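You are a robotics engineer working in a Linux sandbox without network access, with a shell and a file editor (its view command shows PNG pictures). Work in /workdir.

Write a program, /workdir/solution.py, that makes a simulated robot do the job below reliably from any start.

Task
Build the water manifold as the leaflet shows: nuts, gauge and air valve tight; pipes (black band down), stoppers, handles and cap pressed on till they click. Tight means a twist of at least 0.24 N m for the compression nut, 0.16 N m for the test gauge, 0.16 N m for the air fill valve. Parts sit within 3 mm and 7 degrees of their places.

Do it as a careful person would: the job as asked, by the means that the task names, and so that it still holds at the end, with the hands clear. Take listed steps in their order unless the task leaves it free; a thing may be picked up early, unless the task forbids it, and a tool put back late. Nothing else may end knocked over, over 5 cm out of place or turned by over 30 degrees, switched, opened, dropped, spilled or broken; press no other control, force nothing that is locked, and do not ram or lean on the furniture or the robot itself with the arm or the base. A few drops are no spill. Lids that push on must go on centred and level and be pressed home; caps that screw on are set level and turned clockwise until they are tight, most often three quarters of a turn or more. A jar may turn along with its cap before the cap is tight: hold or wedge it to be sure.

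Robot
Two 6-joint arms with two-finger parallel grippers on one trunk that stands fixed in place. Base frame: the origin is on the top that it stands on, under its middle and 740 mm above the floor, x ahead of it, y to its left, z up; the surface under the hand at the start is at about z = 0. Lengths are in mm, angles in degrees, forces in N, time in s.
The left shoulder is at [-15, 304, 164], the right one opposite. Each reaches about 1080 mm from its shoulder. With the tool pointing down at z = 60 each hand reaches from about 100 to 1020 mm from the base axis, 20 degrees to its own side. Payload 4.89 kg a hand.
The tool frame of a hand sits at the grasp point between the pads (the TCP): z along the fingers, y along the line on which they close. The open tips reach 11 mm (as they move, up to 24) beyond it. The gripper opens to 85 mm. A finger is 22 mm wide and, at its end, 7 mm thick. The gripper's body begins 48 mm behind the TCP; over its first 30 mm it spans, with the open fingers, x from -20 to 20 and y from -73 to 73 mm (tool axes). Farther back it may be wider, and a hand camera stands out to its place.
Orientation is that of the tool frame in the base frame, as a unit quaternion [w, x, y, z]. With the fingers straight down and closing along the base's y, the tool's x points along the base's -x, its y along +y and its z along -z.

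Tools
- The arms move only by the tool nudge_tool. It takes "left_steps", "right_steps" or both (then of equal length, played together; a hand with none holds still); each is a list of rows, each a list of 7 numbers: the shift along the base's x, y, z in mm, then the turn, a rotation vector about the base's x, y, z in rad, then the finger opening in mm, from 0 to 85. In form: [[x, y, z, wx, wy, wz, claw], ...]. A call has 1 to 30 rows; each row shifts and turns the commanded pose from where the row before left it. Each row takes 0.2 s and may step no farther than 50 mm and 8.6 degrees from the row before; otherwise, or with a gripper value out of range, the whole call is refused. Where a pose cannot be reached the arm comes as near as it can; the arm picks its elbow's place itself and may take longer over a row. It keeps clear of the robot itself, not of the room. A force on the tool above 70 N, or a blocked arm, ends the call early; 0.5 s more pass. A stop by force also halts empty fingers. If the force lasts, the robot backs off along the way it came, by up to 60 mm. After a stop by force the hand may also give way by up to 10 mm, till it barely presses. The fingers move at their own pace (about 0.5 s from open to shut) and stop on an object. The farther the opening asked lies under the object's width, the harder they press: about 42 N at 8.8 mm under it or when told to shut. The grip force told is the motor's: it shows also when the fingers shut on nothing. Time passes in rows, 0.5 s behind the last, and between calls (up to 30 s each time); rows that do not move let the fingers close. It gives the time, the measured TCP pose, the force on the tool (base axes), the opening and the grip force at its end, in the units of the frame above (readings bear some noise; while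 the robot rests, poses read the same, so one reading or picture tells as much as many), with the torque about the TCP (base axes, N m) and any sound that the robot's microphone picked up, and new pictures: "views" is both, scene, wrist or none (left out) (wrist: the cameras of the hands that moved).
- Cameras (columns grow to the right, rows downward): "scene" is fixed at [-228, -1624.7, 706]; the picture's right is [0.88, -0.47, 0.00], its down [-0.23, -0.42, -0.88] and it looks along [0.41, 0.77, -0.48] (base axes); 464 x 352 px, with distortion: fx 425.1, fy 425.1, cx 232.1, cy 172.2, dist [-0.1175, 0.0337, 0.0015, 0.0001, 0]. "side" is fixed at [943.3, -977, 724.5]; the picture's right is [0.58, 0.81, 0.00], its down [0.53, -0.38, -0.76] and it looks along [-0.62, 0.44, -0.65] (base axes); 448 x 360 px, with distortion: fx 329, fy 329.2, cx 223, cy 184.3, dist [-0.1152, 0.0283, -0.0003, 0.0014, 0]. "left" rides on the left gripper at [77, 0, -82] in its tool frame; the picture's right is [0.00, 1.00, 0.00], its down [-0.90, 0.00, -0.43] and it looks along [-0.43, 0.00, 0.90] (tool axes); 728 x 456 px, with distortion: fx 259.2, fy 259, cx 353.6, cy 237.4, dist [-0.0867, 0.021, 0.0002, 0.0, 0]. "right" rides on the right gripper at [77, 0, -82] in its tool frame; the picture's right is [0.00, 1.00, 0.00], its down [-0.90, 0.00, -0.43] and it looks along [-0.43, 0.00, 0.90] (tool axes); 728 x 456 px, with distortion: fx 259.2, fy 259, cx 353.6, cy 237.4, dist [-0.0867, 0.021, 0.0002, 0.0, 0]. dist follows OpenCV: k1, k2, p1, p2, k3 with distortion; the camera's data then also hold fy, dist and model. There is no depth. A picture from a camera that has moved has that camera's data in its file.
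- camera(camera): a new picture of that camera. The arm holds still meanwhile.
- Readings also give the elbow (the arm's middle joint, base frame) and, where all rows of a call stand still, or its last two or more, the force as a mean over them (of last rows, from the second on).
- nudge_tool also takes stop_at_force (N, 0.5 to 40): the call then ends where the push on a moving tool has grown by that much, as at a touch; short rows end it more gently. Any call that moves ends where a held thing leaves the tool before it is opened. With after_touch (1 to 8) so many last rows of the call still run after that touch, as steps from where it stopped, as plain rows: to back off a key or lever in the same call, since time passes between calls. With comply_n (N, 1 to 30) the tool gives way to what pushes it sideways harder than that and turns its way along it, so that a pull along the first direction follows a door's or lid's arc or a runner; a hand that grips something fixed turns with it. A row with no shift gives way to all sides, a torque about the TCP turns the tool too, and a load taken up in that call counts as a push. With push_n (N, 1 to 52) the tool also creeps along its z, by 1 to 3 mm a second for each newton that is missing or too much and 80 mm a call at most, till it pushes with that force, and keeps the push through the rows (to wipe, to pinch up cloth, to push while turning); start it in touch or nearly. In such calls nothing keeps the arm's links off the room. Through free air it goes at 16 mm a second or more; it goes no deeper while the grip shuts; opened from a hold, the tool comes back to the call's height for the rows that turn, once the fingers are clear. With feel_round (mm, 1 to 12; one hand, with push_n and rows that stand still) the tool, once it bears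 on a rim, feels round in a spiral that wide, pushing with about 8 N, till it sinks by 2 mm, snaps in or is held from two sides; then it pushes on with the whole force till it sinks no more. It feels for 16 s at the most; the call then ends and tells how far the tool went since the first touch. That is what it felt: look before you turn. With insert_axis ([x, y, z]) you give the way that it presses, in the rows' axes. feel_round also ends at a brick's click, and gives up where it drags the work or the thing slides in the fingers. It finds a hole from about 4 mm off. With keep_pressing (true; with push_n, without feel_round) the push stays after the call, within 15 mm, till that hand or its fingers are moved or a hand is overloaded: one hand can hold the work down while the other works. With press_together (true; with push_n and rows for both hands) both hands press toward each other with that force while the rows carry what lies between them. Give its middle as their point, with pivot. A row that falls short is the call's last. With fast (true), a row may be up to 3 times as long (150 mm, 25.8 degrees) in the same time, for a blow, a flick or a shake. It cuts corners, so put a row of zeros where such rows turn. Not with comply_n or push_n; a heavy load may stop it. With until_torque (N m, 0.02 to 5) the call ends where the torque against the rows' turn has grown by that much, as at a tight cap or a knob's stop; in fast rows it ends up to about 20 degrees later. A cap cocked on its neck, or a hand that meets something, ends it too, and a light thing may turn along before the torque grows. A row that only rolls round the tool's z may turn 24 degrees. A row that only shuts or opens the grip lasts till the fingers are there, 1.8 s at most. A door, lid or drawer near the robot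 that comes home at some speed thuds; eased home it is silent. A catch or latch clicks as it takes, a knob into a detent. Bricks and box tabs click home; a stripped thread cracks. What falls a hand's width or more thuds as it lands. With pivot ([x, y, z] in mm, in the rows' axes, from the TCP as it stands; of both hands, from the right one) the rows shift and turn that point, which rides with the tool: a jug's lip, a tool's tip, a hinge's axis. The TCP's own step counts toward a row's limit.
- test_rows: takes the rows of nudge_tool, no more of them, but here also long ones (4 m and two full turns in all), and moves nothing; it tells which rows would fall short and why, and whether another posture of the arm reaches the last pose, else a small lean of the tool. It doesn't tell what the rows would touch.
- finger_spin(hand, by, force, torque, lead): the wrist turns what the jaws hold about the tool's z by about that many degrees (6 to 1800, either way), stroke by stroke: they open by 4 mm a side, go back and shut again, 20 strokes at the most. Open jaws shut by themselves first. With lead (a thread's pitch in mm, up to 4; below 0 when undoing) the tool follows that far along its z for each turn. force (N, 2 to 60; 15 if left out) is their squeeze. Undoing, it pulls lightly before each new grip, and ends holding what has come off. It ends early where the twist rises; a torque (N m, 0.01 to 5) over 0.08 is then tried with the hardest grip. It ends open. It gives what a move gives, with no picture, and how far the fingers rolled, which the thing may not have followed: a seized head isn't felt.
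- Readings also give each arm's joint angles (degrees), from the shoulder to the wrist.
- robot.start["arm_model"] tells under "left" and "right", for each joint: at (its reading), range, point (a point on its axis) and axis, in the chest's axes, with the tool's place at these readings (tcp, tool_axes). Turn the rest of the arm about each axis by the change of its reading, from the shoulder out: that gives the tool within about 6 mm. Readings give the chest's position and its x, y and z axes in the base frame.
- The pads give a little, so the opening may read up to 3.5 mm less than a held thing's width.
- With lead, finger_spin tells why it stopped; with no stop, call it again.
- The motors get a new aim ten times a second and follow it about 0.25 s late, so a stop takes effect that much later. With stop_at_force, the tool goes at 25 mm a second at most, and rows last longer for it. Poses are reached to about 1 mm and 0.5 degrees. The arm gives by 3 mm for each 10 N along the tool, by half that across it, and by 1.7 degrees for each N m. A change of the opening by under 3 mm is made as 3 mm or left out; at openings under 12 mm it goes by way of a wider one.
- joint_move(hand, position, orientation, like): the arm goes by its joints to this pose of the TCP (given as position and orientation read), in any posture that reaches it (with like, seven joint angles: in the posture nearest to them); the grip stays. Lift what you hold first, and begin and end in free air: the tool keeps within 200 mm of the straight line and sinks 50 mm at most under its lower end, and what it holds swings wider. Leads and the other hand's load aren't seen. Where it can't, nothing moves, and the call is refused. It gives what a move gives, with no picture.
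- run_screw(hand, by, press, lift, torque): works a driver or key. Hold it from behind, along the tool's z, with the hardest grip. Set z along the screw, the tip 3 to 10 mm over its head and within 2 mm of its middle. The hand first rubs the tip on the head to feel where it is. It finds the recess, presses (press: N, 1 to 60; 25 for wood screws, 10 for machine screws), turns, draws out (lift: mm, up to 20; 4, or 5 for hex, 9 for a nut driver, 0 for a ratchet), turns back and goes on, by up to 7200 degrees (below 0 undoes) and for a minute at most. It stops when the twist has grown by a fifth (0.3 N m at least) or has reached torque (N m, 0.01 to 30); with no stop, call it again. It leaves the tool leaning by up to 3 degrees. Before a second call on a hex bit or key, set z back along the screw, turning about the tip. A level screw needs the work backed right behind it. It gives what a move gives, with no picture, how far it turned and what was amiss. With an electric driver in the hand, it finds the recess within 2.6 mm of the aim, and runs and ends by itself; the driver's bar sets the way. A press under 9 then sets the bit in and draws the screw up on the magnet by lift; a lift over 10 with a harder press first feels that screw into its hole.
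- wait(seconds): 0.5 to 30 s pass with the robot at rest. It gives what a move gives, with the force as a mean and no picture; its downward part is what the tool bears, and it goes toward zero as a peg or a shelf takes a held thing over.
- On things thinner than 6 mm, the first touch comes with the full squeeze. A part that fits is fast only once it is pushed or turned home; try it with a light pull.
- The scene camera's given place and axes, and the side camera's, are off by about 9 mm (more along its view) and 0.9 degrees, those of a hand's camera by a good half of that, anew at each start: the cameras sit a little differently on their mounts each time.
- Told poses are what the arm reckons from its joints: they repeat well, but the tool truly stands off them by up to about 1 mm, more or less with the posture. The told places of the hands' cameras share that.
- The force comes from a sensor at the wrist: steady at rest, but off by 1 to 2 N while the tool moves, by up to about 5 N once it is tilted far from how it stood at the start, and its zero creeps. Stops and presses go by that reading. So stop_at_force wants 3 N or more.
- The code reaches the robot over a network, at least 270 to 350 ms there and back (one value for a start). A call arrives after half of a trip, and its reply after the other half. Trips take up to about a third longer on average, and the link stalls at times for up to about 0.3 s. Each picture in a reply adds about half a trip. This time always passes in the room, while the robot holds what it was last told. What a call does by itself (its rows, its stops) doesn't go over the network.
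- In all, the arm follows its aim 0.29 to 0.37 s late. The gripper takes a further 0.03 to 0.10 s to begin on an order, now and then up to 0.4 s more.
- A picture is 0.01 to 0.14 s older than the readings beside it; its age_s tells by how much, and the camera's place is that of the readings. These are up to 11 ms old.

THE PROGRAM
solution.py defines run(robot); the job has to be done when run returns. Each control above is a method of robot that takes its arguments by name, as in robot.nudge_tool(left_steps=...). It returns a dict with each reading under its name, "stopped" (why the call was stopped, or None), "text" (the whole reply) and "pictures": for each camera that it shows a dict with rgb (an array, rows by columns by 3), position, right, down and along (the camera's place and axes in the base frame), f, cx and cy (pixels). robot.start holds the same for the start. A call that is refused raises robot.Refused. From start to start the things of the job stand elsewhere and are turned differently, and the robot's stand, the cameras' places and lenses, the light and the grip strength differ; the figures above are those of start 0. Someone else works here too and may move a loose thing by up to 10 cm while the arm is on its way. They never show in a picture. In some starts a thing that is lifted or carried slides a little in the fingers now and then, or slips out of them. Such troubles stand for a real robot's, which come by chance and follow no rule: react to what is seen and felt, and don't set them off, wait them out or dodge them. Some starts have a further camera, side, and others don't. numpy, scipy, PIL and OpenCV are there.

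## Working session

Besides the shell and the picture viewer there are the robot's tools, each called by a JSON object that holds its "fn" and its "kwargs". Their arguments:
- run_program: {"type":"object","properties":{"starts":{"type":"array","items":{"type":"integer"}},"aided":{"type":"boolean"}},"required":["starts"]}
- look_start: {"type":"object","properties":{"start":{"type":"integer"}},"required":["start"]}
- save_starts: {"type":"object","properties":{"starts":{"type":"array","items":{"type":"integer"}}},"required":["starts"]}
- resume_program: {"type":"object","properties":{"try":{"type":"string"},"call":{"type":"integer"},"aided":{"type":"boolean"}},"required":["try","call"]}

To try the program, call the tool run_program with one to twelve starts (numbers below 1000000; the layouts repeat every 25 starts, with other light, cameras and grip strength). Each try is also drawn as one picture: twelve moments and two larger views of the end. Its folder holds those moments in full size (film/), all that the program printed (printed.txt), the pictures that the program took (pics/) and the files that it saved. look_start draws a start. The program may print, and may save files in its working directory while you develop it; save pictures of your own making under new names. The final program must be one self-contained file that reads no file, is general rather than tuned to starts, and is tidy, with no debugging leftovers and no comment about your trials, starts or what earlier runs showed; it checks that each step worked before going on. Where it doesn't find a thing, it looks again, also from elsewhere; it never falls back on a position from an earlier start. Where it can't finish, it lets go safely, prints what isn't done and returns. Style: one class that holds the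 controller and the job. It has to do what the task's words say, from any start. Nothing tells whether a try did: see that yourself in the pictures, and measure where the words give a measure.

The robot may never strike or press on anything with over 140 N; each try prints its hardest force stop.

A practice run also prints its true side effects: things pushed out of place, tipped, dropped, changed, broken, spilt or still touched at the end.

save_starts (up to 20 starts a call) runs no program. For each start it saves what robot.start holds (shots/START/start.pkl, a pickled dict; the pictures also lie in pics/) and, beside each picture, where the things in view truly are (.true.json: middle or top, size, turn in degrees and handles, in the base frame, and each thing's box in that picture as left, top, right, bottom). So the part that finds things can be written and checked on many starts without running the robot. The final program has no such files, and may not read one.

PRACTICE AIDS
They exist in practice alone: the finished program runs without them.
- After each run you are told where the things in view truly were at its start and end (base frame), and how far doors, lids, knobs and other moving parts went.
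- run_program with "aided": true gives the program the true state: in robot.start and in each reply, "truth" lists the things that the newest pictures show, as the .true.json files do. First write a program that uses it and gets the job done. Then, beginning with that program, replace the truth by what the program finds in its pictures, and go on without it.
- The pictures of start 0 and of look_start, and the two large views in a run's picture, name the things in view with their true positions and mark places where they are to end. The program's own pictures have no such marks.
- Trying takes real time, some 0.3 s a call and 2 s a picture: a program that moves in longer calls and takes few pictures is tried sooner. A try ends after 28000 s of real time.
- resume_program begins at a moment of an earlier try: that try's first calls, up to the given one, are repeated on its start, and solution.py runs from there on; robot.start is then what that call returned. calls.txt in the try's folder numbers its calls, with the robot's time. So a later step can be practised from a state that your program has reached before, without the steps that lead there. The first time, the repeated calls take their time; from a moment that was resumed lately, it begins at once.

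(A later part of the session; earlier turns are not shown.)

```bash
cd /workdir; sed -n 520,1010p mb.py
```

```text
def tone_of(tones):
    return str(tone_names(tones.mean(0)))


def recognise(view, blob, unknown, corner):
    """The part that fits a patch of the picture best, or None.

    blob and unknown are masks of a window with its top left at corner. The gauge's rim mirrors
    the mat, so its dial may be a patch of its own."""
    window = np.s_[corner[1]:corner[1] + blob.shape[0], corner[0]:corner[0] + blob.shape[1]]
    tone = tone_of(view.tone[window][blob & ~view.mat[window]])
    centre = np.argwhere(blob).mean(0)[::-1] + corner

    def overlap(kind, frame):
        drawn = silhouette(view, KINDS[kind].model.solids, frame, corner, blob.shape)
        shown = drawn & ~unknown
        if shown.sum() <= 0.7 * drawn.sum():
            return 0.0, centre
        filled = blob | ~view.mat[window] if kind == "gauge" else blob
        return (shown & filled).sum() / (shown | blob).sum(), np.argwhere(shown).mean(0)[::-1] + corner

    under_dial = pose(on_level(view, centre, KINDS["gauge"].height) * [1, 1, 0])
    guesses = [(overlap("gauge", under_dial)[0] + 0.04, "gauge", under_dial)] if tone == "white" else []
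    for kind, spec in KINDS.items():
        for rest in rests(kind) if tone in spec.tones else ():
            if rest == "inverted" and (kind in ENDS_ALIKE or (kind, tone) == ("gauge", "white")):
                continue
            level = spec.side if rest == "lying" else spec.height / 2
            spot = on_level(view, centre, level)
            for yaw in range(0, 360, 15) if rest == "lying" or kind == "handle" else (0,):
                frame = resting(kind, rest, *spot[:2], yaw)
                share, drawn_centre = overlap(kind, frame)
                if share < 0.08:
                    break
                frame = shifted(frame, spot - on_level(view, drawn_centre, level))
                guesses.append((overlap(kind, frame)[0] + 0.04 * (rest == rests(kind)[0]), kind, frame))
    guesses.sort(key=lambda guess: -guess[0])
    tried, fits = [], [(0.0, None)]
    for share, kind, frame in guesses:
        if share < max(0.6, guesses[0][0] - 0.15) or len(tried) == 5:
            break
        if any(kind == other and np.trace(frame[:3, :3].T @ turned) > 2.6 for other, turned in tried):
            continue
        tried.append((kind, frame[:3, :3]))
        part = make_part(kind, tone, frame)
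        part.range = norm(middle(part) - view.eye[:3, 3])
        part.pose, quality = fit_on_table([view], KINDS[kind].model, frame, (3, 3, 10),
                                          (3, 2, 1.5, 1.2), part.range / 250, middle(part))
        share = overlap(kind, part.pose)[0]
        part.score = share + 0.5 * quality
        if share > 0.66 and quality > 0.2 and part.score > 0.93:
            fits.append((part.score + part.range / 2500 * (rest_of(frame) == rests(kind)[0]), part))
    return max(fits, key=lambda found: found[0])[1]


def find_parts(view, unknown, around):
    """The parts that lie on the mat outside the unknown area, within reach of around."""
    count, labels, stats, centres = cv2.connectedComponentsWithStats((~view.mat & ~unknown).astype(np.uint8))
    parts = []
    for label in range(1, count):
        left, top, width, height, area = stats[label]
        spot = on_level(view, centres[label], 10)
        distance = norm(spot - view.eye[:3, 3])
        pixel = distance / view.lens[0, 0]
        cut = min(left, top, view.size[1] - left - width, view.size[0] - top - height) < 2
        if cut or distance > 620 or norm(spot[:2] - around[:2]) > 640 or not 70 < area * pixel ** 2 < 12000:
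            continue
        pad = max(width, height) // 3 + 4
        corner = np.maximum([left - pad, top - pad], 0)
        window = np.s_[corner[1]:top + height + pad, corner[0]:left + width + pad]
        blob = binary_fill_holes(labels[window] == label)
        runs_on = (unknown & ~view.mat)[window][grown(blob, 1) & ~blob].mean() > 0.15
        part = not runs_on and recognise(view, blob, unknown[window], corner)
        if part:
            parts.append(part)
    return parts


# ---------------------------------------------------------------- parts in any pose

def patches(view, mask):
    """The labels of a mask's patches, with the place of each, its distance and its area in square mm."""
    _, labels, stats, centres = cv2.connectedComponentsWithStats(mask.astype(np.uint8))
    places = np.array([on_level(view, centre, 12) for centre in np.nan_to_num(centres)])
    distances = norm(places - view.eye[:3, 3], axis=1)
    return labels, places, distances, stats[:, cv2.CC_STAT_AREA] * (distances / view.lens[0, 0]) ** 2


def colour_clues(view, kind, tones, hidden, boards):
    """1 where a patch outside the hidden area may be such a part, -1 on mat and wood, else 0."""
    dark = ("black" in tones) & (view.tone[..., 2] < -0.5)
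    if {"white", "black"} & set(tones):
        tones = ("white", "black")
    wood = np.min([norm(view.tone[..., :2] - hue, axis=2) for hue in ([0.33, -0.08], [0.43, -0.18])], 0) < 0.11
    ground = (view.mat | wood & grown(board_heights(view, boards) > 0, 4)) & ~dark
    coloured = (np.isin(tone_names(view.tone), tones) | dark) & ~ground
    if kind == "ring":
        coloured = binary_fill_holes(coloured)
    coloured = binary_opening(coloured & ~hidden, np.ones((3, 3)))
    labels, _, _, areas = patches(view, coloured)
    coloured &= areas[labels] < 4 * KINDS[kind].radius * KINDS[kind].height + 2500
    return (coloured - 1.0 * ~grown(coloured | ~ground, 1)).astype(np.float32)


def coloured_places(view, clues, kind):
    """Places of the patches that are near and large enough to be a part of this kind."""
    _, places, distances, areas = patches(view, clues > 0)
    return places[1:][((distances < 520) & (areas > 0.4 * KINDS[kind].radius * KINDS[kind].height))[1:]]


def buried(points, boards):
    """Which points lie in the table or in one of the boards."""
    inside = points[..., 2] < -2
    for board in boards:
        inside |= (abs(apply(inv(board.frame), points)) < board.half - 2).all(-1)
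    return inside


def board_heights(view, boards):
    """The height of the board that each pixel shows; it may hide what lies lower."""
    return np.max([(board.frame[2, 3] + board.half[2])
                   * silhouette(view, [box(-1, 1, -1, 1, -1, 1) * board.half], board.frame) for board in boards], 0)


def covering_poses(views, clues, kind, place, boards, chance):
    """Poses near a place in which a part covers much of its colour in all pictures, found by a random climb."""
    centre = KINDS[kind].height / 2 * UP
    skin = np.vstack(KINDS[kind].model.skins)
    skin = 0.85 * (chance.permutation(skin)[:90] - centre)
    blurred = [np.dstack([cv2.GaussianBlur(layer, (0, 0), 1.2), board_heights(view, boards)])
               for view, layer in zip(views, clues)]

    def shown(view, layer, points):
        values, seen = sample(view, layer, project(view, points))
        return values[..., 0] * (seen & ((values[..., 0] > 0) | (values[..., 1] < points[..., 2] + 1)))

    def merits(places, turns, greed):
        """greed is the weight that is given to a large outline."""
        offsets = skin @ np.swapaxes(turns, -1, -2)
        points, total = places[..., None, :] + offsets, 0
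        sunk = buried(points, boards)
        for view, layer in zip(views, blurred):
            sight = (place - view.eye[:3, 3]) / norm(place - view.eye[:3, 3])
            across = offsets @ np.linalg.svd(sight[None])[2][1:].T
            across -= across.mean(-2, keepdims=True)
            area = np.linalg.det(np.swapaxes(across, -1, -2) @ across) ** (greed / 2)
            total += area * (shown(view, layer, points) - 2 * sunk).mean(-1)
        return total

    places = place * [1, 1, 0] + chance.uniform([-55, -55, 3], [55, 55, 90], (100000, 3))
    votes = sum(shown(view, layer, places) for view, layer in zip(views, blurred)) - 9 * buried(places, boards)
    places = chance.choice(places[np.argsort(-votes)[:int(KINDS[kind].height * 6)]], 2500)
    turns = Rotation.random(len(places), chance).as_matrix()
    best = np.concatenate([np.argsort(-merits(places, turns, greed))[:16] for greed in (0, 1)])
    places, turns = places[best], turns[best]
    for spread in np.geomspace(1, 0.06, 16):
        steps = chance.normal(0, spread, (32, 20, 6)) * np.linspace(0, 1, 20)[:, None] ** 0.5
        places = places[:, None] + steps[..., :3] * (3 + KINDS[kind].height / 12)
        swings = Rotation.from_rotvec(0.5 * steps[..., 3:].reshape(-1, 3)).as_matrix()
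        turns = swings.reshape(32, 20, 3, 3) @ turns[:, None]
        best = np.arange(32), merits(places, turns, np.linspace(0, 1, 32)[:, None]).argmax(1)
        places, turns = places[best], turns[best]
    return [pose(spot - attitude @ centre, 0, attitude) for spot, attitude in zip(places, turns)]


def locate(views, clues, kind, place, boards, chance):
    """The part of this kind that the pictures show near a place, resting on the mat or not; or None."""
    spec, centre = KINDS[kind], pose(KINDS[kind].height / 2 * UP)
    screens = [board_heights(view, boards) * (layer < 1) for view, layer in zip(views, clues)]

    def cover(frame):
        gain = area = 0
        for view, layer, screen in zip(views, clues, screens):
            drawn = silhouette(view, spec.model.solids, frame)
            shown = drawn & ~view.robot & (screen < (frame @ centre)[2, 3])
            gain += layer[shown].sum() - (layer[grown(drawn, 3) & ~drawn] > 0).sum()
            area += (shown.sum() + (drawn & ~view.robot).sum()) / 2
        return gain / max(area, 100)

    tried, fits, widths = [], [(0.0, None)], (4, 3, 2, 1.5, 1.2)
    for guess in sorted(covering_poses(views, clues, kind, place, boards, chance), key=cover, reverse=True):
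        axis = guess[:3, 2]
        if len(tried) == 5 or any(max(axis @ other, -axis @ other * (kind in ENDS_ALIKE)) > 0.9 for other in tried):
            continue
        tried.append(axis)
        middle_frame = guess @ centre
        values, quality = fit(views, spec.model, lambda trial, _: middle_frame @ twist(trial) @ inv(centre),
                              (2, 2, 2, 8, 8, 8), widths, 1.2)
        options = [(True, middle_frame @ twist(values) @ inv(centre), quality)]
        for rest in rests(kind) if middle_frame[2, 3] < max(spec.side, spec.height / 2) + 6 else ():
            yaw = heading(axis) + 90 if rest == "lying" else heading(guess[:, 0])
            frame = resting(kind, rest, *middle_frame[:2, 3], yaw)
            frame, quality = fit_on_table(views, spec.model, frame, (3, 3, 15), widths, 1.2, middle_frame[:3, 3])
            options.append((False, frame, quality))
        for stray, frame, quality in options:
            share = cover(frame)
            sunk = buried(corners_of(kind, frame), boards).mean() > 0.1
            if min(share, quality) > 0.27 and share + quality > 1.05 and not sunk:
                part = make_part(kind, None, frame, 0.7 * share + 0.7 * quality)
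                part.stray = stray
                fits.append((part.score - 0.07 * stray, part))
    return max(fits, key=lambda found: found[0])[1]


def upside_down(views, part):
    """Whether the foot is at the other end of a pipe, told by its band, or of a nut or cap, by their bore."""
    def shade(outline, z):
        pixels = project(view, apply(frame, layers((outline, z))))
        return np.median(cv2.remap(view.image, pixels[None].astype(np.float32), None, cv2.INTER_LINEAR).mean(2))

    evidence = 0.6 * part.pose[2, 2] * (part.kind == "pipe")
    for view in views:
        for sign, frame in ((1, part.pose), (-1, upended(part.kind, part.pose))):
            eye = apply(inv(frame), view.eye[:3, 3])
            facing = -eye[2] / norm(eye)
            if part.kind == "pipe":
                flank = circle(7.5)[circle(1) @ eye[:2] > 0.6 * norm(eye[:2])]
                shades = np.array([shade(flank, z) for z in np.arange(12, 27, 0.5)])
                evidence += sign * (np.minimum(shades[:-10], shades[10:]) - shades[5:-5]).max()
            elif facing > 0.25:
                rim, bore = (14.8, 11) if part.kind == "nut" else (5.5, 1.5)
                evidence += sign * facing * (shade(circle(rim), 0) - shade(circle(bore), 0) - 0.17)
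    return evidence < 0


# ---------------------------------------------------------------- the table from above

CELL = 5.0
TABLE = np.stack(np.meshgrid(np.arange(-250, 900, CELL), np.arange(-1300, 1000, CELL), [0.0],
                             indexing="ij"), -1)[:, :, 0]


def cells_of(points):
    cells = np.clip((points[..., :2] - TABLE[0, 0, :2]) / CELL + 0.5, 0, np.array(TABLE.shape[:2]) - 1)
    return tuple(np.moveaxis(cells.astype(int), -1, 0))


def from_above(view, layer, height=0.0):
    """A layer of the picture as a map of the table at a height, and where it is seen."""
    points = TABLE + height * UP
    values, seen = sample(view, layer, project(view, points))
    seen &= norm(points - view.eye[:3, 3], axis=2) < 900
    return values & seen, seen


def best_matches(layer, rectangles, yaws, count):
    """(score, pose) where a pattern of (x0, x1, y0, y1, weight) rectangles agrees with a map."""
    offsets = np.stack(np.meshgrid(*[np.arange(-48, 49) * CELL] * 2, indexing="ij"), -1)
    scores, matches = [], []
    for yaw in yaws:
        x, y = np.moveaxis(offsets @ turn("z", yaw)[:2, :2], -1, 0)
        pattern = sum(weight * ((x >= x0) & (x <= x1) & (y >= y0) & (y <= y1))
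                      for x0, x1, y0, y1, weight in rectangles).astype(np.float32)
        scores.append(cv2.filter2D(layer.astype(np.float32), -1, pattern / abs(pattern).sum(),
                                   borderType=cv2.BORDER_CONSTANT))
    scores = np.array(scores)
    for _ in range(count):
        k, i, j = np.unravel_index(scores.argmax(), scores.shape)
        matches.append((scores[k, i, j], pose(TABLE[i, j], yaws[k])))
        scores[:, max(i - 4, 0):i + 5, max(j - 4, 0):j + 5] = -1
    return matches


def bare_share(view, solids, frame):
    """How much of the place where these solids should be seen shows the bare mat."""
    drawn = silhouette(view, solids, frame)
    inner = ~grown(~drawn, 1) & ~view.robot
    return (inner & ~binary_fill_holes(grown(drawn, 2) & ~view.mat)).sum() / max(inner.sum(), 30)


def find_board(views, model, taken=False):
    """(quality, pose) of the best fit of a model on a wooden board, off the part of the map that is taken."""
    (x0, y0, _), (x1, y1, _) = model.solids[0].min(0), model.solids[0].max(0)
    votes = 0
    for view in views:
        wood = from_above(view, ~view.mat & (view.tone[..., 1] < 0.08), 15)[0]
        votes = votes + 1.0 * wood - from_above(view, view.mat, 15)[0]
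    pattern = [(x0 - 20, x1 + 20, y0 - 20, y1 + 20, -1.5), (x0, x1, y0, y1, 2.5)]
    fits = [(0.0, None)]
    for score, frame in best_matches(np.where(taken, 0, np.sign(votes)), pattern, range(0, 180, 5), 4):
        shown = [sample(view, view.mat, project(view, apply(frame, model.skins[0])))[1].mean() for view in views]
        guesses = spun(frame, apply(frame, [(x0 + x1) / 2, (y0 + y1) / 2, 0]), (0, 180))
        for k in np.argsort(shown)[-3:]:
            for guess in guesses if score > 0.45 and shown[k] > 0.7 else ():
                found, quality = fit_on_table([views[k]], model, guess, (8, 8, 4, 4), (8, 6, 4, 3, 2, 1.5), 5)
                fits.append((quality - 2 * bare_share(views[k], model.solids[:1], found), found))
    return max(fits, key=lambda found: found[0])


def settle(view, model, frame):
    """(quality, pose) of the best fit of a model that is within about 15 mm of frame."""
    fits = [fit_on_table([view], model, shifted(frame, [x, y, 0]), (6, 6, 3, 4), (8, 6, 4, 3, 2, 1.5), 6)[::-1]
            for x in (-10, 0, 10) for y in (-10, 0, 10)]
    return max(fits, key=lambda found: found[0])


def find_easel(bare, seen, behind):
    """(score, pose) of the foot of the easel that stands behind a place, facing the robot."""
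    near = (abs(TABLE[..., 1] - behind[1]) < 420) & (TABLE[..., 0] > behind[0] + 100)
    pattern = [(-25, 60, -240, 240, -1), (0, 60, -210, 210, 1), (0, 30, -210, 210, 1)]
    return best_matches((seen - 2.0 * bare) * near, pattern, np.arange(-24, 25, 1.5), 1)[0]


# ---------------------------------------------------------------- the arms

JOINT_RANGE = np.array([[-165, -90, 12, -60, 15, -170], [165, 107, 157, 222, 165, 170]])


def arm_geometry(start, name):
    """Link lengths from the robot's arm model; the left arm is the right one mirrored."""
    model, chest = start["arm_model"][name], np.array(start["chest position"])
    points, axes = np.array(model["point"]) + chest, np.array(model["axis"])
    side = np.sign(-points[0, 1])
    lateral = axes[1] * side
    return Record(name=name, base=points[0], mirror=np.array([1, side, 1]),
                  upper=norm(np.cross(points[3] - points[1], lateral)),
                  fore=norm(np.cross(points[4] - points[3], lateral)),
                  offset=(points[5] - points[0]) @ lateral,
                  wrist=(points[5] - points[6]) @ axes[5] * side,
                  hand=(model["tcp"] + chest - points[5]) @ np.array(model["tool_axes"])[2])


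def dot(a, b):
    return np.sum(a * b, -1)


def joints_for(arm, tools):
    """The six joint angles for each tool pose, with the elbow up; NaN where there are none."""
    x, z = tools[..., :3, 0] * arm.mirror, tools[..., :3, 2] * arm.mirror
    wrist = (tools[..., :3, 3] - arm.base) * arm.mirror - arm.hand * z
    with np.errstate(invalid="ignore", divide="ignore"):
        pan = np.arctan2(wrist[..., 1], wrist[..., 0]) - np.arcsin(arm.offset / norm(wrist[..., :2], axis=-1))
        outward = np.stack([np.cos(pan), np.sin(pan), 0 * pan], -1)
        lateral = np.cross(UP, outward)
        link = np.cross(z, lateral)
        link /= norm(link, axis=-1, keepdims=True)
        out, rise = dot(wrist - arm.wrist * link, outward), wrist[..., 2] - arm.wrist * link[..., 2]
        elbow = np.arccos((out ** 2 + rise ** 2 - arm.upper ** 2 - arm.fore ** 2) / (2 * arm.upper * arm.fore))
        lift = np.arctan2(out, rise) - np.arctan2(arm.fore * np.sin(elbow), arm.upper + arm.fore * np.cos(elbow))
        return np.degrees(np.stack([pan, lift, elbow, lift + elbow + np.arctan2(link[..., 2], dot(link, outward)),
                                    np.arccos(dot(z, lateral)),
                                    np.arctan2(dot(np.cross(x, link), z), -dot(link, x))], -1))


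def posture(arm, joints):
    """Tool poses for rows of joint angles, and (from, to, radius) capsules.

    These cover the links from the shoulder to the hand and, the last two, the shoulder's housing."""
    pan, lift, elbow, bend, swing, roll = np.radians(joints).T[..., None]
    outward = np.hstack([np.cos(pan), np.sin(pan), 0 * pan])
    lateral = np.cross(UP, outward)

    def way(angle):
        return outward * np.sin(angle) + UP * np.cos(angle)

    link = way(lift + elbow - bend + np.pi / 2)
    z = lateral * np.cos(swing) + np.cross(lateral, link) * np.sin(swing)
    x = (-link * np.cos(roll) - np.cross(z, link) * np.sin(roll)) * arm.mirror
    crook = arm.upper * way(lift)
    end = crook + arm.fore * way(lift + elbow)
    knob = end + arm.offset * lateral
    wrist = knob + arm.wrist * link
    rim = 180 * lateral - 50 * UP
    links = [(0 * lateral, 150 * lateral, 62), (138 * lateral, crook + 138 * lateral, 50),
             (crook + 150 * lateral, crook, 58), (crook, end + 20 * way(lift + elbow), 57),
             (end - 15 * lateral, knob, 46), (knob - 25 * link, wrist, 46), (wrist - 25 * z, wrist + 70 * z, 46),
             (125 * lateral, 138 * lateral, 66), (rim - 35 * outward, rim + 35 * outward, 22)]
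    tools = np.tile(np.eye(4), (len(joints), 1, 1))
    tools[:, :3] = np.stack([x, np.cross(z * arm.mirror, x), z * arm.mirror,
                             arm.base + (wrist + arm.hand * z) * arm.mirror], -1)
    return tools, [(arm.base + a * arm.mirror, arm.base + b * arm.mirror, radius) for a, b, radius in links]


def beads(links):
    """Spheres along capsules: centres for each posture, and radii."""
    centres, radii = [], []
    for a, b, radius in links:
        for share in np.linspace(0, 1, int(norm(b[0] - a[0]) / 30) + 2):
            centres.append(a + share * (b - a))
            radii.append(radius)
    return np.stack(centres, 1), np.array(radii)


def capsule_distance(centres, radii, a, b, radius):
    """For each posture, the least distance of its spheres from a capsule."""
    a, along = np.reshape(a, (-1, 1, 3)), np.reshape(np.subtract(b, a), (-1, 1, 3))
    share = np.clip(dot(centres - a, along) / dot(along, along), 0, 1)
    return (norm(centres - a - share[..., None] * along, axis=-1) - radii).min(1) - radius


FAR = 30.0


def block_distance(centres, radii, blocks):
    """For each posture, the least distance of its spheres from the blocks, up to FAR."""
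    least = np.full(len(centres), FAR)
    low, high = (centres - radii[:, None]).min(1) - FAR, (centres + radii[:, None]).max(1) + FAR
    for item in blocks:
        centre = item.frame[:3, 3]
        near = np.flatnonzero(((low < centre + item.extent) & (high > centre - item.extent)).all(1))
        posture_of, sphere = np.nonzero(centres[near, :, 2] - radii < centre[2] + item.extent[2] + FAR)
        if len(sphere):
            beyond = abs((centres[near[posture_of], sphere] - centre) @ item.frame[:3, :3]) - item.half
            side = norm(beyond[:, :2].clip(0), axis=1) + beyond[:, :2].max(1).clip(None, 0) - item.rounding
            top = beyond[:, 2]
            distance = np.hypot(side.clip(0), top.clip(0)) + np.maximum(side, top).clip(None, 0)
            np.minimum.at(least, near[posture_of], distance - radii[sphere])
    return least


def carried(tools, spheres):
    """Centres and radii of spheres that ride with the tool, for each of its poses."""
    return spheres[:, :3] @ tools[:, :3, :3].transpose(0, 2, 1) + tools[:, None, :3, 3], spheres[:, 3]


def joined(*groups):
    return np.concatenate([group[0] for group in groups], 1), np.concatenate([group[1] for group in groups])


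def apart(a, b):
    """Distance and angle between poses."""
    trace = np.sum(a[..., :3, :3] * b[..., :3, :3], (-1, -2))
    return norm(a[..., :3, 3] - b[..., :3, 3], axis=-1), np.degrees(np.arccos(np.clip((trace - 1) / 2, -1, 1)))


def gap_to(point, part):
    return block_distance(np.reshape(point, (1, 1, 3)), np.zeros(1), part_blocks(part.kind, part.pose))[0]


def foot_blocks(arm):
    frame = pose(arm.base * [1, 1, 0])
    return [post(frame, 75, 0, 90), post(frame, 62, 0, 226)]


MAST_POLE = ([-5, 0, 80], [-150, 0, 700], 25)
MAST_FOOT = [post(pose(), 50, 0, 105), block(pose(), -90, 72, -25, 25, 72, 108)]
PARKED = np.array([[pan, -15, 95, 80, 90, 0] for pan in (-155.0, -110.0, -60.0)])
STEP, STEP_ANGLE = 48.0, 8.4
SNUG, ROOMY = 2.5, 15.0
GRASP_TILTS = (2, 12, -13, 22, -22, 35, -35, 45, -45, 55, -55)


# ---------------------------------------------------------------- grasps and places

def pinch(centre, height, tilt, width, tall=False):
    """The tool pose that takes what stands at centre, with its lowest corner at height.

    A low thing is taken near that corner, a tall one nearer the middle of the pads."""
    low = -1.0 if tilt >= 0 else 1.0
    upright = 1 - abs(tilt) / 45
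    inset = 11 * (max(0, np.cos(np.radians(2 * tilt))) if tall else upright * abs(upright))
    corner = np.array([centre[0] - low * inset, centre[1], height])
    return pose(corner - down(tilt) @ [low * 11, 0, tip(width)], 0, down(tilt))


def grasps(part, cramped):
    """Groups of tool poses that all hold the part alike, each with its cost.

    Where it is cramped, the fingers open less and may take the part with their edges."""
    spec, rest, groups = KINDS[part.kind], rest_of(part.pose), []
    if rest == "lying":
        centre, height = apply(part.pose, spec.lying * UP), max(1.8, spec.side - 10)
        yaw = heading(part.pose[:, 2])
        ways = [([yaw], spec.width, centre), ([yaw + 180], spec.width, centre)]
        if spec.height < 42:
            ways += [([yaw - 90, yaw + 90], (spec.height, spec.height), middle(part))]
    else:
        centre, yaw = middle(part), heading(part.pose[:, 0])
        height = part.pose[2, 3] + spec.standing if rest == "standing" else np.clip(spec.height - 20, 1.8, 7)
        ways = [(np.arange(0, 360, 15), spec.width, centre)]
        if part.kind == "handle":
            ways = [([yaw - 90, yaw + 90], spec.width, centre), ([yaw, yaw + 180], (14, 14), centre)]
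    for yaws, width, centre in ways:
        proper = width == spec.width
        opening = round(width[1] + 6) if cramped else spec.opening if proper else round(width[1] + 14)
        for tilt, aside in [(tilt, 0) for tilt in GRASP_TILTS] + [(2, -6), (2, 8)] * bool(cramped):
            tools = spun(shifted(pinch(centre, height, tilt, width[0]), [aside, 0, 0]), centre, yaws)
            groups.append(Record(tools=tools, width=width, proper=proper, opening=opening,
                                 cost=abs(tilt) / 18 + max(0, -tilt) / 60 + abs(aside) / 3 + 3 * (not proper)))
    return groups


def rough_grasps(part):
    """Groups of grasps across or along the axis of a part in any pose; they only serve to move it."""
    spec, corners, groups = KINDS[part.kind], corners_of(part.kind, part.pose), []
    upright = abs(part.pose[2, 2]) > 0.9
    yaw = heading(part.pose[:, 0 if upright else 2])
    ways = [([yaw, yaw + 180], spec.lying), ([yaw - 90, yaw + 90], spec.height / 2)]
    if upright and part.kind != "handle":
        ways = [(np.arange(0, 360, 30), spec.lying)]
    for (yaws, along), slide in product(ways, (0, 22, -22, 40) if part.kind == "pipe" else (0,)):
```

```bash
cd /workdir; sed -n 1010,1420p mb.py
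```

```text
    for (yaws, along), slide in product(ways, (0, 22, -22, 40) if part.kind == "pipe" else (0,)):
        width = max(np.ptp(apply(pose(yaw=-yaw), corners)[:, 1]) for yaw in yaws)
        askew = abs(width - np.array([2 * spec.radius, 2 * spec.side, spec.height])).min()
        centre = apply(part.pose, (along + slide) * UP)
        lowest = max(corners[:, 2].min() + 1.8, centre[2] - 10)
        heights = np.linspace(lowest, max(lowest, centre[2] - 1.7), 3) if width < 62 else ()
        for height, tilt, aside in product(heights, (2, 22, -22, 45, -45), (0, 5, -5, 9, -9)):
            tools = spun(shifted(pinch(centre, height, tilt, min(width, 20)), [aside, 0, 0]), centre, yaws)
            cost = (askew + height - lowest + abs(aside)) / 3 + abs(tilt) / 18 + abs(slide) / 25
            groups.append(Record(tools=tools, width=(5, width + 3), opening=round(width + 7), cost=cost))
    return groups


def tilt_for(hold):
    """The tilt of the tool at which the held part is upright."""
    return np.degrees(np.arctan2(hold[0, 2], -hold[2, 2]))


def make_site(kind, tone, x, y, entry, seat, *narrows):
    """A place on the manifold: the part's foot meets it at entry and is led down to seat.

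    narrows are the depths under entry at which the part is past an edge that it may catch on."""
    return Record(kind=kind, tone=tone, x=x, y=y, entry=entry, seat=seat, narrows=narrows,
                  name=f"{tone} {kind}" if tone else kind, part=None, turned=0.0, jammed=False)


# For a thread: the height at which the part rests on it and how much further it goes, the height of
# the fingertips over the part's foot, the tilts to try, the longest stroke, and the twists (N m) at
# which the turning slows down and ends.
EASY_TILTS = (0, 20, -20, 35, -35, 45, -45)
THREADS = {
    "nut": Record(loose=65, travel=6, tips=3, tilts=(28, 35, 45, 52, -35, -45), stroke=135, snug=0.3, tight=0.7),
    "valve": Record(loose=59, travel=3, tips=-1, tilts=EASY_TILTS, stroke=180, snug=0.24, tight=0.47),
    "gauge": Record(loose=59, travel=3, tips=24, tilts=EASY_TILTS, stroke=180, snug=0.24, tight=0.55),
}


def job_sites():
    """The places in the order of the leaflet; the middle outlet comes first, while it has room."""
    outlets = sorted(OUTLETS.items(), key=lambda outlet: abs(outlet[1]))
    rounds = [("pipe", BAR_Y, 84, 68, 5), ("ring", BAR_Y, 158, 88, 8), ("nut", BAR_Y, 158, 82, 8, 22),
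              ("stopper", BAR_Y, 158, 144, 7), ("handle", VALVE_Y, 58.2, 50.5, 3.5)]
    sites = [make_site(kind, tone, x, *place) for kind, *place in rounds for tone, x in outlets]
    return sites + [make_site("valve", None, AIR_X, BAR_Y, 63, 59, 1.6),
                    make_site("cap", None, AIR_X, BAR_Y, 96.3, 85.5, 5),
                    make_site("gauge", None, GAUGE_X, BAR_Y, 62, 59, 1)]


def tones_for(site):
    return (site.tone,) if site.kind in ("pipe", "handle") else KINDS[site.kind].tones


def suits(part, site):
    return part.kind == site.kind and part.tone in tones_for(site)


class ManifoldBuilder:
    """Moves the arms, keeps a map of the table and does the job."""

    def __init__(self, robot):
        self.robot, self.reading = robot, robot.start
        self.arms = [arm_geometry(robot.start, name) for name in ("right", "left")]
        for arm, other in zip(self.arms, self.arms[::-1]):
            arm.other, arm.command, arm.gap = other, self.measured(arm), 85
            arm.mount, arm.calibrated, arm.parked, arm.load = np.eye(4), False, False, None
            arm.shunned = []
        self.sites, self.loose = job_sites(), []
        self.manifold = self.rack = self.easel = None
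        self.bare, self.seen = np.zeros((2, *TABLE.shape[:2]), bool)
        self.unknown = np.full(TABLE.shape[:2], -200.0)
        self.last_loss, self.sought = None, None
        self.searches, self.clicks, self.knocks, self.cramped = 0, 0, 0, 0
        self.chance = np.random.default_rng(0)

    # ------------------------------------------------------------ readings and moves

    def measured(self, arm):
        w, x, y, z = self.reading[f"{arm.name}_orientation"]
        return pose(self.reading[f"{arm.name}_position"], 0, Rotation.from_quat([x, y, z, w]).as_matrix())

    def links(self, arm):
        return posture(arm, np.nan_to_num(joints_for(arm, arm.command[None])))[1]

    def sensed(self, what):
        return np.array(self.reading[f"{self.arm.name}_{what}"])

    def play(self, rows, **options):
        rows = np.array(rows, float).tolist()
        self.reading = self.robot.nudge_tool(**{f"{self.arm.name}_steps": rows}, **options)
        self.arm.gap, self.arm.parked = round(rows[-1][6]), False
        self.clicks += any(sound in str(self.reading.get("heard")) for sound in ("snap", "click"))
        return self.reading["stopped"]

    def follow(self, tools, gap=None, last_gap=None, step=STEP, **options):
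        """Sets the gap and moves in straight lines through the poses; tells whether the tool got to the last."""
        arm, rows, poses = self.arm, [], []
        gap = arm.gap if gap is None else gap
        if gap != arm.gap:
            rows, poses = [[0] * 6 + [gap]], [arm.command]
        for a, b in zip([arm.command, *tools], tools):
            rotation = Rotation.from_matrix(b[:3, :3] @ a[:3, :3].T).as_rotvec()
            count = int(max(norm(b[:3, 3] - a[:3, 3]) / step, np.degrees(norm(rotation)) / STEP_ANGLE)) + 1
            row = np.r_[(b[:3, 3] - a[:3, 3]) / count, rotation / count, gap]
            rows += [row] * count
            poses += [pose(a[:3, 3] + k * row[:3], 0, Rotation.from_rotvec(k * row[3:6]).as_matrix() @ a[:3, :3])
                      for k in range(1, count + 1)]
        if last_gap not in (None, gap):
            rows, poses = rows + [[0] * 6 + [last_gap]], poses + poses[-1:]
        for first in range(0, len(rows), 30):
            stopped = self.play(rows[first:first + 30], **options)
            arm.command = poses[first:first + 30][-1]
            distance, angle = apart(arm.command, self.measured(arm))
            if stopped or distance > 1.2 or angle > 1:
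                aim, arm.command = arm.command, self.measured(arm)
                if not stopped and "out of reach" in self.reading["text"] and (distance > 3 or angle > 2):
                    arm.shunned.append(aim)
                    return False
                if stopped:
                    return False
        return True

    def grip(self, gap):
        self.play([[0] * 6 + [gap]])

    def push(self, force, **options):
        """Presses straight down from where the tool is."""
        rows = [[0] * 6 + [self.arm.gap]] * (1 if options else 8)
        self.play(rows, push_n=force, insert_axis=[0, 0, -1], **options)
        self.arm.command = self.measured(self.arm)

    def align(self, tool):
        """Moves to a pose and takes up what is left of the error."""
        arrived = self.follow([tool])
        if arrived and norm((self.measured(self.arm) - tool)[:2, 3]) > 0.55:
            self.arm.command = self.measured(self.arm)
            arrived = self.follow([tool])
        return arrived

    def holds(self, width):
        return width[0] - 3.6 < self.sensed("finger_gap") < width[1] + 2

    # ------------------------------------------------------------ room to move

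    def mounted(self):
        return [site.part for site in self.sites if site.part]

    def boards(self):
        rack = [block(self.rack, *limits) for limits in RACK_BOXES] if self.rack is not None else []
        return [block(self.manifold, *BOARD_BOX)] + rack

    def obstacles(self, ignore=()):
        blocks = []
        if self.manifold is not None:
            blocks += manifold_blocks(self.manifold)
        if self.rack is not None:
            blocks += [block(self.rack, *limits) for limits in RACK_BOXES]
            blocks += [post(self.rack, 5, 0, 45, (x, 0)) for x in RACK_PEGS]
        if self.easel is not None:
            blocks += [block(self.easel @ EASEL_LEAN, -8, 30, -220, 220, 0, 308),
                       block(self.easel, 0, 170, -218, 218, 0, 4), block(self.easel, 70, 170, -218, 218, 0, 120)]
        for parts, frame in ((self.loose, np.eye(4)), (self.mounted(), self.manifold)):
            for part in parts:
                if not any(part is other for other in ignore):
                    blocks += part_blocks(part.kind, frame @ part.pose)
        return blocks

    def reachable(self, arm, tools):
        """Which tool poses are within the joints' ranges and away from those that could not be reached."""
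        joints = joints_for(arm, tools)
        usable = ((joints > JOINT_RANGE[0]) & (joints < JOINT_RANGE[1])).all(-1)
        for refused in arm.shunned:
            distance, angle = apart(tools, refused)
            usable &= (distance > 20) | (angle > 12)
        return usable

    def rooms(self, arm, tools, gap, load=None, ignore=(), planning=True):
        """For each tool pose, the room toward known things, the robot itself and unknown things.

        While planning, the other arm is taken to be parked."""
        spheres = hand_spheres(gap)
        if load:
            spheres = np.vstack([spheres, load_spheres(load.part.kind, load.hold)])
        outline = np.vstack([hand_spheres(85)[:4], hand_spheres(85)[4::3]])
        others = posture(arm.other, PARKED[:1])[1] if planning else self.links(arm.other)
        others = others[:7] + [(arm.other.base * [1, 1, 0], arm.other.base, 72)]
        blocks, rooms = self.obstacles(ignore) + MAST_FOOT, []
        for chunk in np.array_split(tools, len(tools) // 60 + 1):
            links = posture(arm, joints_for(arm, chunk))[1]
            wrist = beads(links[4:7])
            centres, radii = joined(carried(chunk, spheres), wrist, beads(links[3:4]))
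            far_end = joined(carried(chunk, outline), wrist)
            whole = joined(far_end, beads(links[1:4]))
            outside, height = self.unknown[cells_of(centres)], centres[..., 2]
            known = np.min([block_distance(centres, radii, blocks), 8 * block_distance(*beads(links[7:]), blocks),
                            (height + 12 * (radii == 0) - radii).min(1)], 0)
            body = np.min([block_distance(*far_end, foot_blocks(arm)) - 11,
                           capsule_distance(*far_end, *links[0]) - 20,
                           capsule_distance(*far_end, *links[1]) - 32,
                           capsule_distance(*whole, *MAST_POLE) - 12,
                           *[capsule_distance(*whole, *link) - 35 for link in others]], 0)
            unseen = np.max([outside, (height - 100 + 1.75 * outside) / 2, height - 280], 0) - radii
            rooms.append(np.c_[known, 2 * body + 24 * self.cramped, unseen.min(1) + 6 * self.cramped])
        return np.concatenate(rooms)

    def clearance(self, arm, tools, gap, load=None, ignore=(), planning=True):
        """The least room at each tool pose; negative where it can't be taken."""
        tools = np.array(tools)
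        usable = self.reachable(arm, tools)
        room = np.full(usable.shape, -99.0)
        if usable.any():
            room[usable] = self.rooms(arm, tools[usable], gap, load, ignore, planning).min(1)
        return room

    def leg(self, a, b, fineness=1):
        """Tool poses, one row apart, along a straight line between two postures."""
        tools = posture(self.arm, np.linspace(a, b, 25))[0]
        distance, angle = apart(tools[1:], tools[:-1])
        rows = np.r_[0, np.cumsum(np.maximum(distance / STEP, angle / STEP_ANGLE) + 1e-6)]
        stations = np.linspace(0, rows[-1], (int(rows[-1] * 1.04) + 1) * fineness + 1)
        return posture(self.arm, a + np.interp(stations, rows, np.linspace(0, 1, 25))[:, None] * (b - a))[0]

    def route(self, goal, gap, margin, scatter):
        """The shortest free way over waypoints above, behind and scattered round both ends, or None."""
        arm, ends = self.arm, np.array([self.arm.command, goal])
        nodes = list(ends)
        for end, joints in zip(ends, np.nan_to_num(joints_for(arm, ends))):
            for tool in (end, backed(end, 80), backed(end, 170)):
                nodes += [shifted(tool, (z - tool[2, 3]) * UP) for z in (230, 330) if z > tool[2, 3] + 30]
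            nodes += [shifted(end, 60 * UP), backed(end, 80), backed(end, 170)]
            nodes += list(posture(arm, np.array([[joints[0], lift, elbow, lift + elbow, 90, joints[5]]
                                                 for lift, elbow in ((0, 97), (-8, 88), (22, 62))]))[0])
            for x, y, z, yaw in self.chance.uniform([-80, -80, 10, -30], [80, 80, 170, 30], (scatter, 4)):
                nodes.append(pose(end[:3, 3] + [x, y, z], yaw, end[:3, :3]))
        if np.isnan(joints_for(arm, ends)).any():
            return None
        roomy = self.clearance(arm, nodes[2:], gap, arm.load, planning=False) > margin * 2 / 3
        nodes = np.array(nodes)[np.r_[True, True, roomy]]
        joints, rooms = joints_for(arm, nodes), self.rooms(arm, nodes, gap, arm.load, planning=False)
        if rooms[1, 0] < -3 or not self.reachable(arm, goal):
            return None

        def free(i, j):
            """A leg may be as narrow as its ends, but only near them."""
            tools = self.leg(joints[i], joints[j], 2)[1:]
            need = np.min([rooms[k] - 1.5 + 0.1 * apart(tools, nodes[k])[0][:, None] for k in (i, j)], 0)
            return ((self.reachable(arm, tools) | (apart(tools, arm.command)[0] < 45)).all()
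                    and (self.rooms(arm, tools, gap, arm.load, planning=False) >= need.clip(None, margin)).all())

        def length(i, j):
            return norm((joints[i] - joints[j]) * [1.5, 1.5, 1.2, 0.8, 1, 1]) / STEP_ANGLE

        queue, reached = [(0.0, 0.0, [0])], set()
        tests = 0
        while queue and tests < 900:
            _, cost, way = heapq.heappop(queue)
            tests += way[-1] not in reached
            if way[-1] in reached or (len(way) > 1 and not free(*way[-2:])):
                continue
            if way[-1] == 1:
                legs = [self.leg(joints[i], joints[j]) for i, j in zip(way, way[1:])]
                return list(np.concatenate(legs)[1:])
            reached.add(way[-1])
            for k in set(range(len(joints))) - reached:
                total = cost + length(way[-1], k) + 2
                heapq.heappush(queue, (total + 1.3 * length(k, 1), total, way + [k]))
        return None

    def travel(self, goal, gap=None):
        """Goes to a pose by a free way; the fingers narrow first, if they can, and widen last."""
        arm = self.arm
        gap = arm.gap if gap is None else gap
        for _ in range(3):
            narrow = gap < arm.gap and self.clearance(arm, arm.command, gap) > 1
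            on_way = gap if narrow else arm.gap
            way = self.route(goal, on_way, ROOMY, 0) or self.route(goal, on_way, ROOMY / 2, 25)
            if way is None:
                arm.shunned.append(goal)
                return False
            start = arm.command
            if self.follow(way, on_way, gap):
                return True
            if arm.load and not self.holds(arm.load.width):
                return False
            if self.reading["stopped"]:
                self.back_out([start, *way])
        return False

    def back_out(self, way):
        """Goes back a little along a way on which the arm has met something, and shuns that place."""
        met = np.argmin(sum(apart(np.array(way), self.arm.command)))
        self.follow(way[max(met - 2, 0):max(met, 1)][::-1])
        self.arm.shunned += way[max(met, 1):met + 2]
        self.knocks += 1
        if self.knocks > 4:
            raise RuntimeError("the arm keeps meeting something that it doesn't see")

    def park(self):
        arm = self.arm
        arm.parked = arm.parked or any(self.travel(goal) for goal in posture(arm, PARKED)[0])
        if not arm.parked:
            raise RuntimeError(f"the {arm.name} arm finds no way to a resting place")

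    def use(self, arm):
        """Makes this the working arm, with the other out of its way and its camera measured."""
        if not arm.other.parked:
            self.arm = arm.other
            self.park()
        self.arm = arm
        if not arm.calibrated and self.manifold is not None:
            self.calibrate()

    # ------------------------------------------------------------ looking

    def picture(self):
        arm = self.arm
        picture = self.robot.camera(camera=arm.name)["pictures"][arm.name]
        links = self.links(arm)[:4] + self.links(arm.other)[:4]
        view = make_view(picture, arm.mount, self.measured(arm), min(float(self.sensed("finger_gap")), 85),
                         links, 5 if arm.calibrated else 18)
        if arm.load:
            load = arm.load
            view.robot |= grown(silhouette(view, KINDS[load.part.kind].model.solids, view.tool @ load.hold), 8)
        return view

    def look_at(self, target, distance, yaw=None, tilt=0, farther=()):
        """A picture of a place from the best free pose, or None where there is none."""
        arm, tools, costs = self.arm, [], []
        yaws = np.arange(-180, 180, 30)
        for reach, lean in product((distance, *farther), (0, 10, 20, 35, -15, -30)):
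            eye_to_tool = np.array([-77, 0, 82]) - reach * np.array([-0.14, 0, 0.99])
            tools.extend(spun(pose(target + down(lean) @ eye_to_tool, 0, down(lean)), target, yaws + (yaw or 0)))
            costs.extend((abs(yaws) * (yaw is not None) + abs(lean - tilt) + (reach - distance) / 5) / 10)
        joints = joints_for(arm, np.array(tools))
        costs = costs + self.effort(arm, joints)
        for k in np.argsort(costs)[:np.isfinite(costs).sum()]:
            sight = np.linspace(apply(tools[k], [77, 0, -82]), target, 12)[None]
            hidden = min(capsule_distance(sight, 0, *link)[0] for link in posture(arm, joints[k:k + 1])[1][:2]) < 20
            if not hidden and self.clearance(arm, tools[k], 85, arm.load) > ROOMY:
                if self.travel(tools[k], None if arm.load else 85):
                    return self.picture()
        return None

    def effort(self, arm, joints):
        """A cost for the way from where the arm is to each posture."""
        return np.nan_to_num(abs(joints - joints_for(arm, arm.command)).max(-1) / 120, nan=np.inf)

    def chart(self, view):
        """Enters the bare mat that a picture shows; what is neither that nor known is kept clear of."""
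        bare, seen = from_above(view, view.mat)
        self.bare |= bare
        self.seen |= seen
        self.outline_unknown()

    def outline_unknown(self):
        known = self.obstacles() + [post(pose(), 80, 0, 9)]
        known += [post(pose(arm.base * [1, 1, 0]), 110, 0, 9) for arm in self.arms]
        unknown = ~self.bare
        unknown[unknown] = block_distance(TABLE[unknown][:, None], np.zeros(1), known) >= FAR
        unknown = binary_opening(unknown, np.ones((7, 7)))
        self.unknown = CELL * (distance_transform_edt(~unknown) - distance_transform_edt(unknown))

    def manifold_model(self):
        """The manifold as it is built so far; only the pipes are sure enough to be fitted to."""
        solids, covers = list(MANIFOLD.solids), []
        for part in self.mounted():
            placed = [apply(part.pose, corners) for corners in KINDS[part.kind].model.solids]
            (solids if part.kind == "pipe" else covers).extend(placed)
        return shape(solids, covers)

    def rack_model(self):
        pipes = [apply(inv(self.rack) @ part.pose, corners) for part in self.racked()
                 for corners in KINDS["pipe"].model.solids]
        return shape(RACK.solids + pipes)

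    def racked(self):
        return [part for part in self.loose if part.racked]

    def track(self, view, model, frame):
        """The pose of a board that was last at frame, or None if the picture doesn't tell."""
        found, quality = fit_on_table([view], model, frame, (4, 4, 2, 2), (6, 4, 3, 2, 1.5), 4)
        if quality > 0.42 and bare_share(view, model.solids[:1], found) < 0.05:
            return found
        quality, found = settle(view, model, frame)
        if quality > 0.5 and bare_share(view, model.solids[:1], found) < 0.05:
            return found
        quality, found = find_board([view], model)
        return found if quality > 0.55 else None

    def overview(self):
        """Looks over the table from high up until the manifold is found."""
        arm, views = self.arm, []
        for x, y, tilt in ((330, -290, 0), (330, -290, 22), (350, 0, 5), (350, -620, 5), (480, -200, -10)):
            if self.travel(pose([x, y * arm.mirror[1], 400], 0, down(tilt)), None if arm.load else 85):
                views.append(self.picture())
                self.chart(views[-1])
            quality, found = find_board(views, self.manifold_model()) if len(views) > 1 else (0, None)
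            if quality > 0.42:
                self.manifold = found
                self.outline_unknown()
                return views
        raise RuntimeError("the manifold is nowhere to be seen")

    def place_easel(self):
        score, found = find_easel(self.bare, self.seen, self.manifold[:3, 3])
        if score > 0.4:
            self.easel = found
            self.outline_unknown()

    def calibrate(self):
        """Finds how the hand's camera truly sits, from pictures of the manifold from all round."""
```

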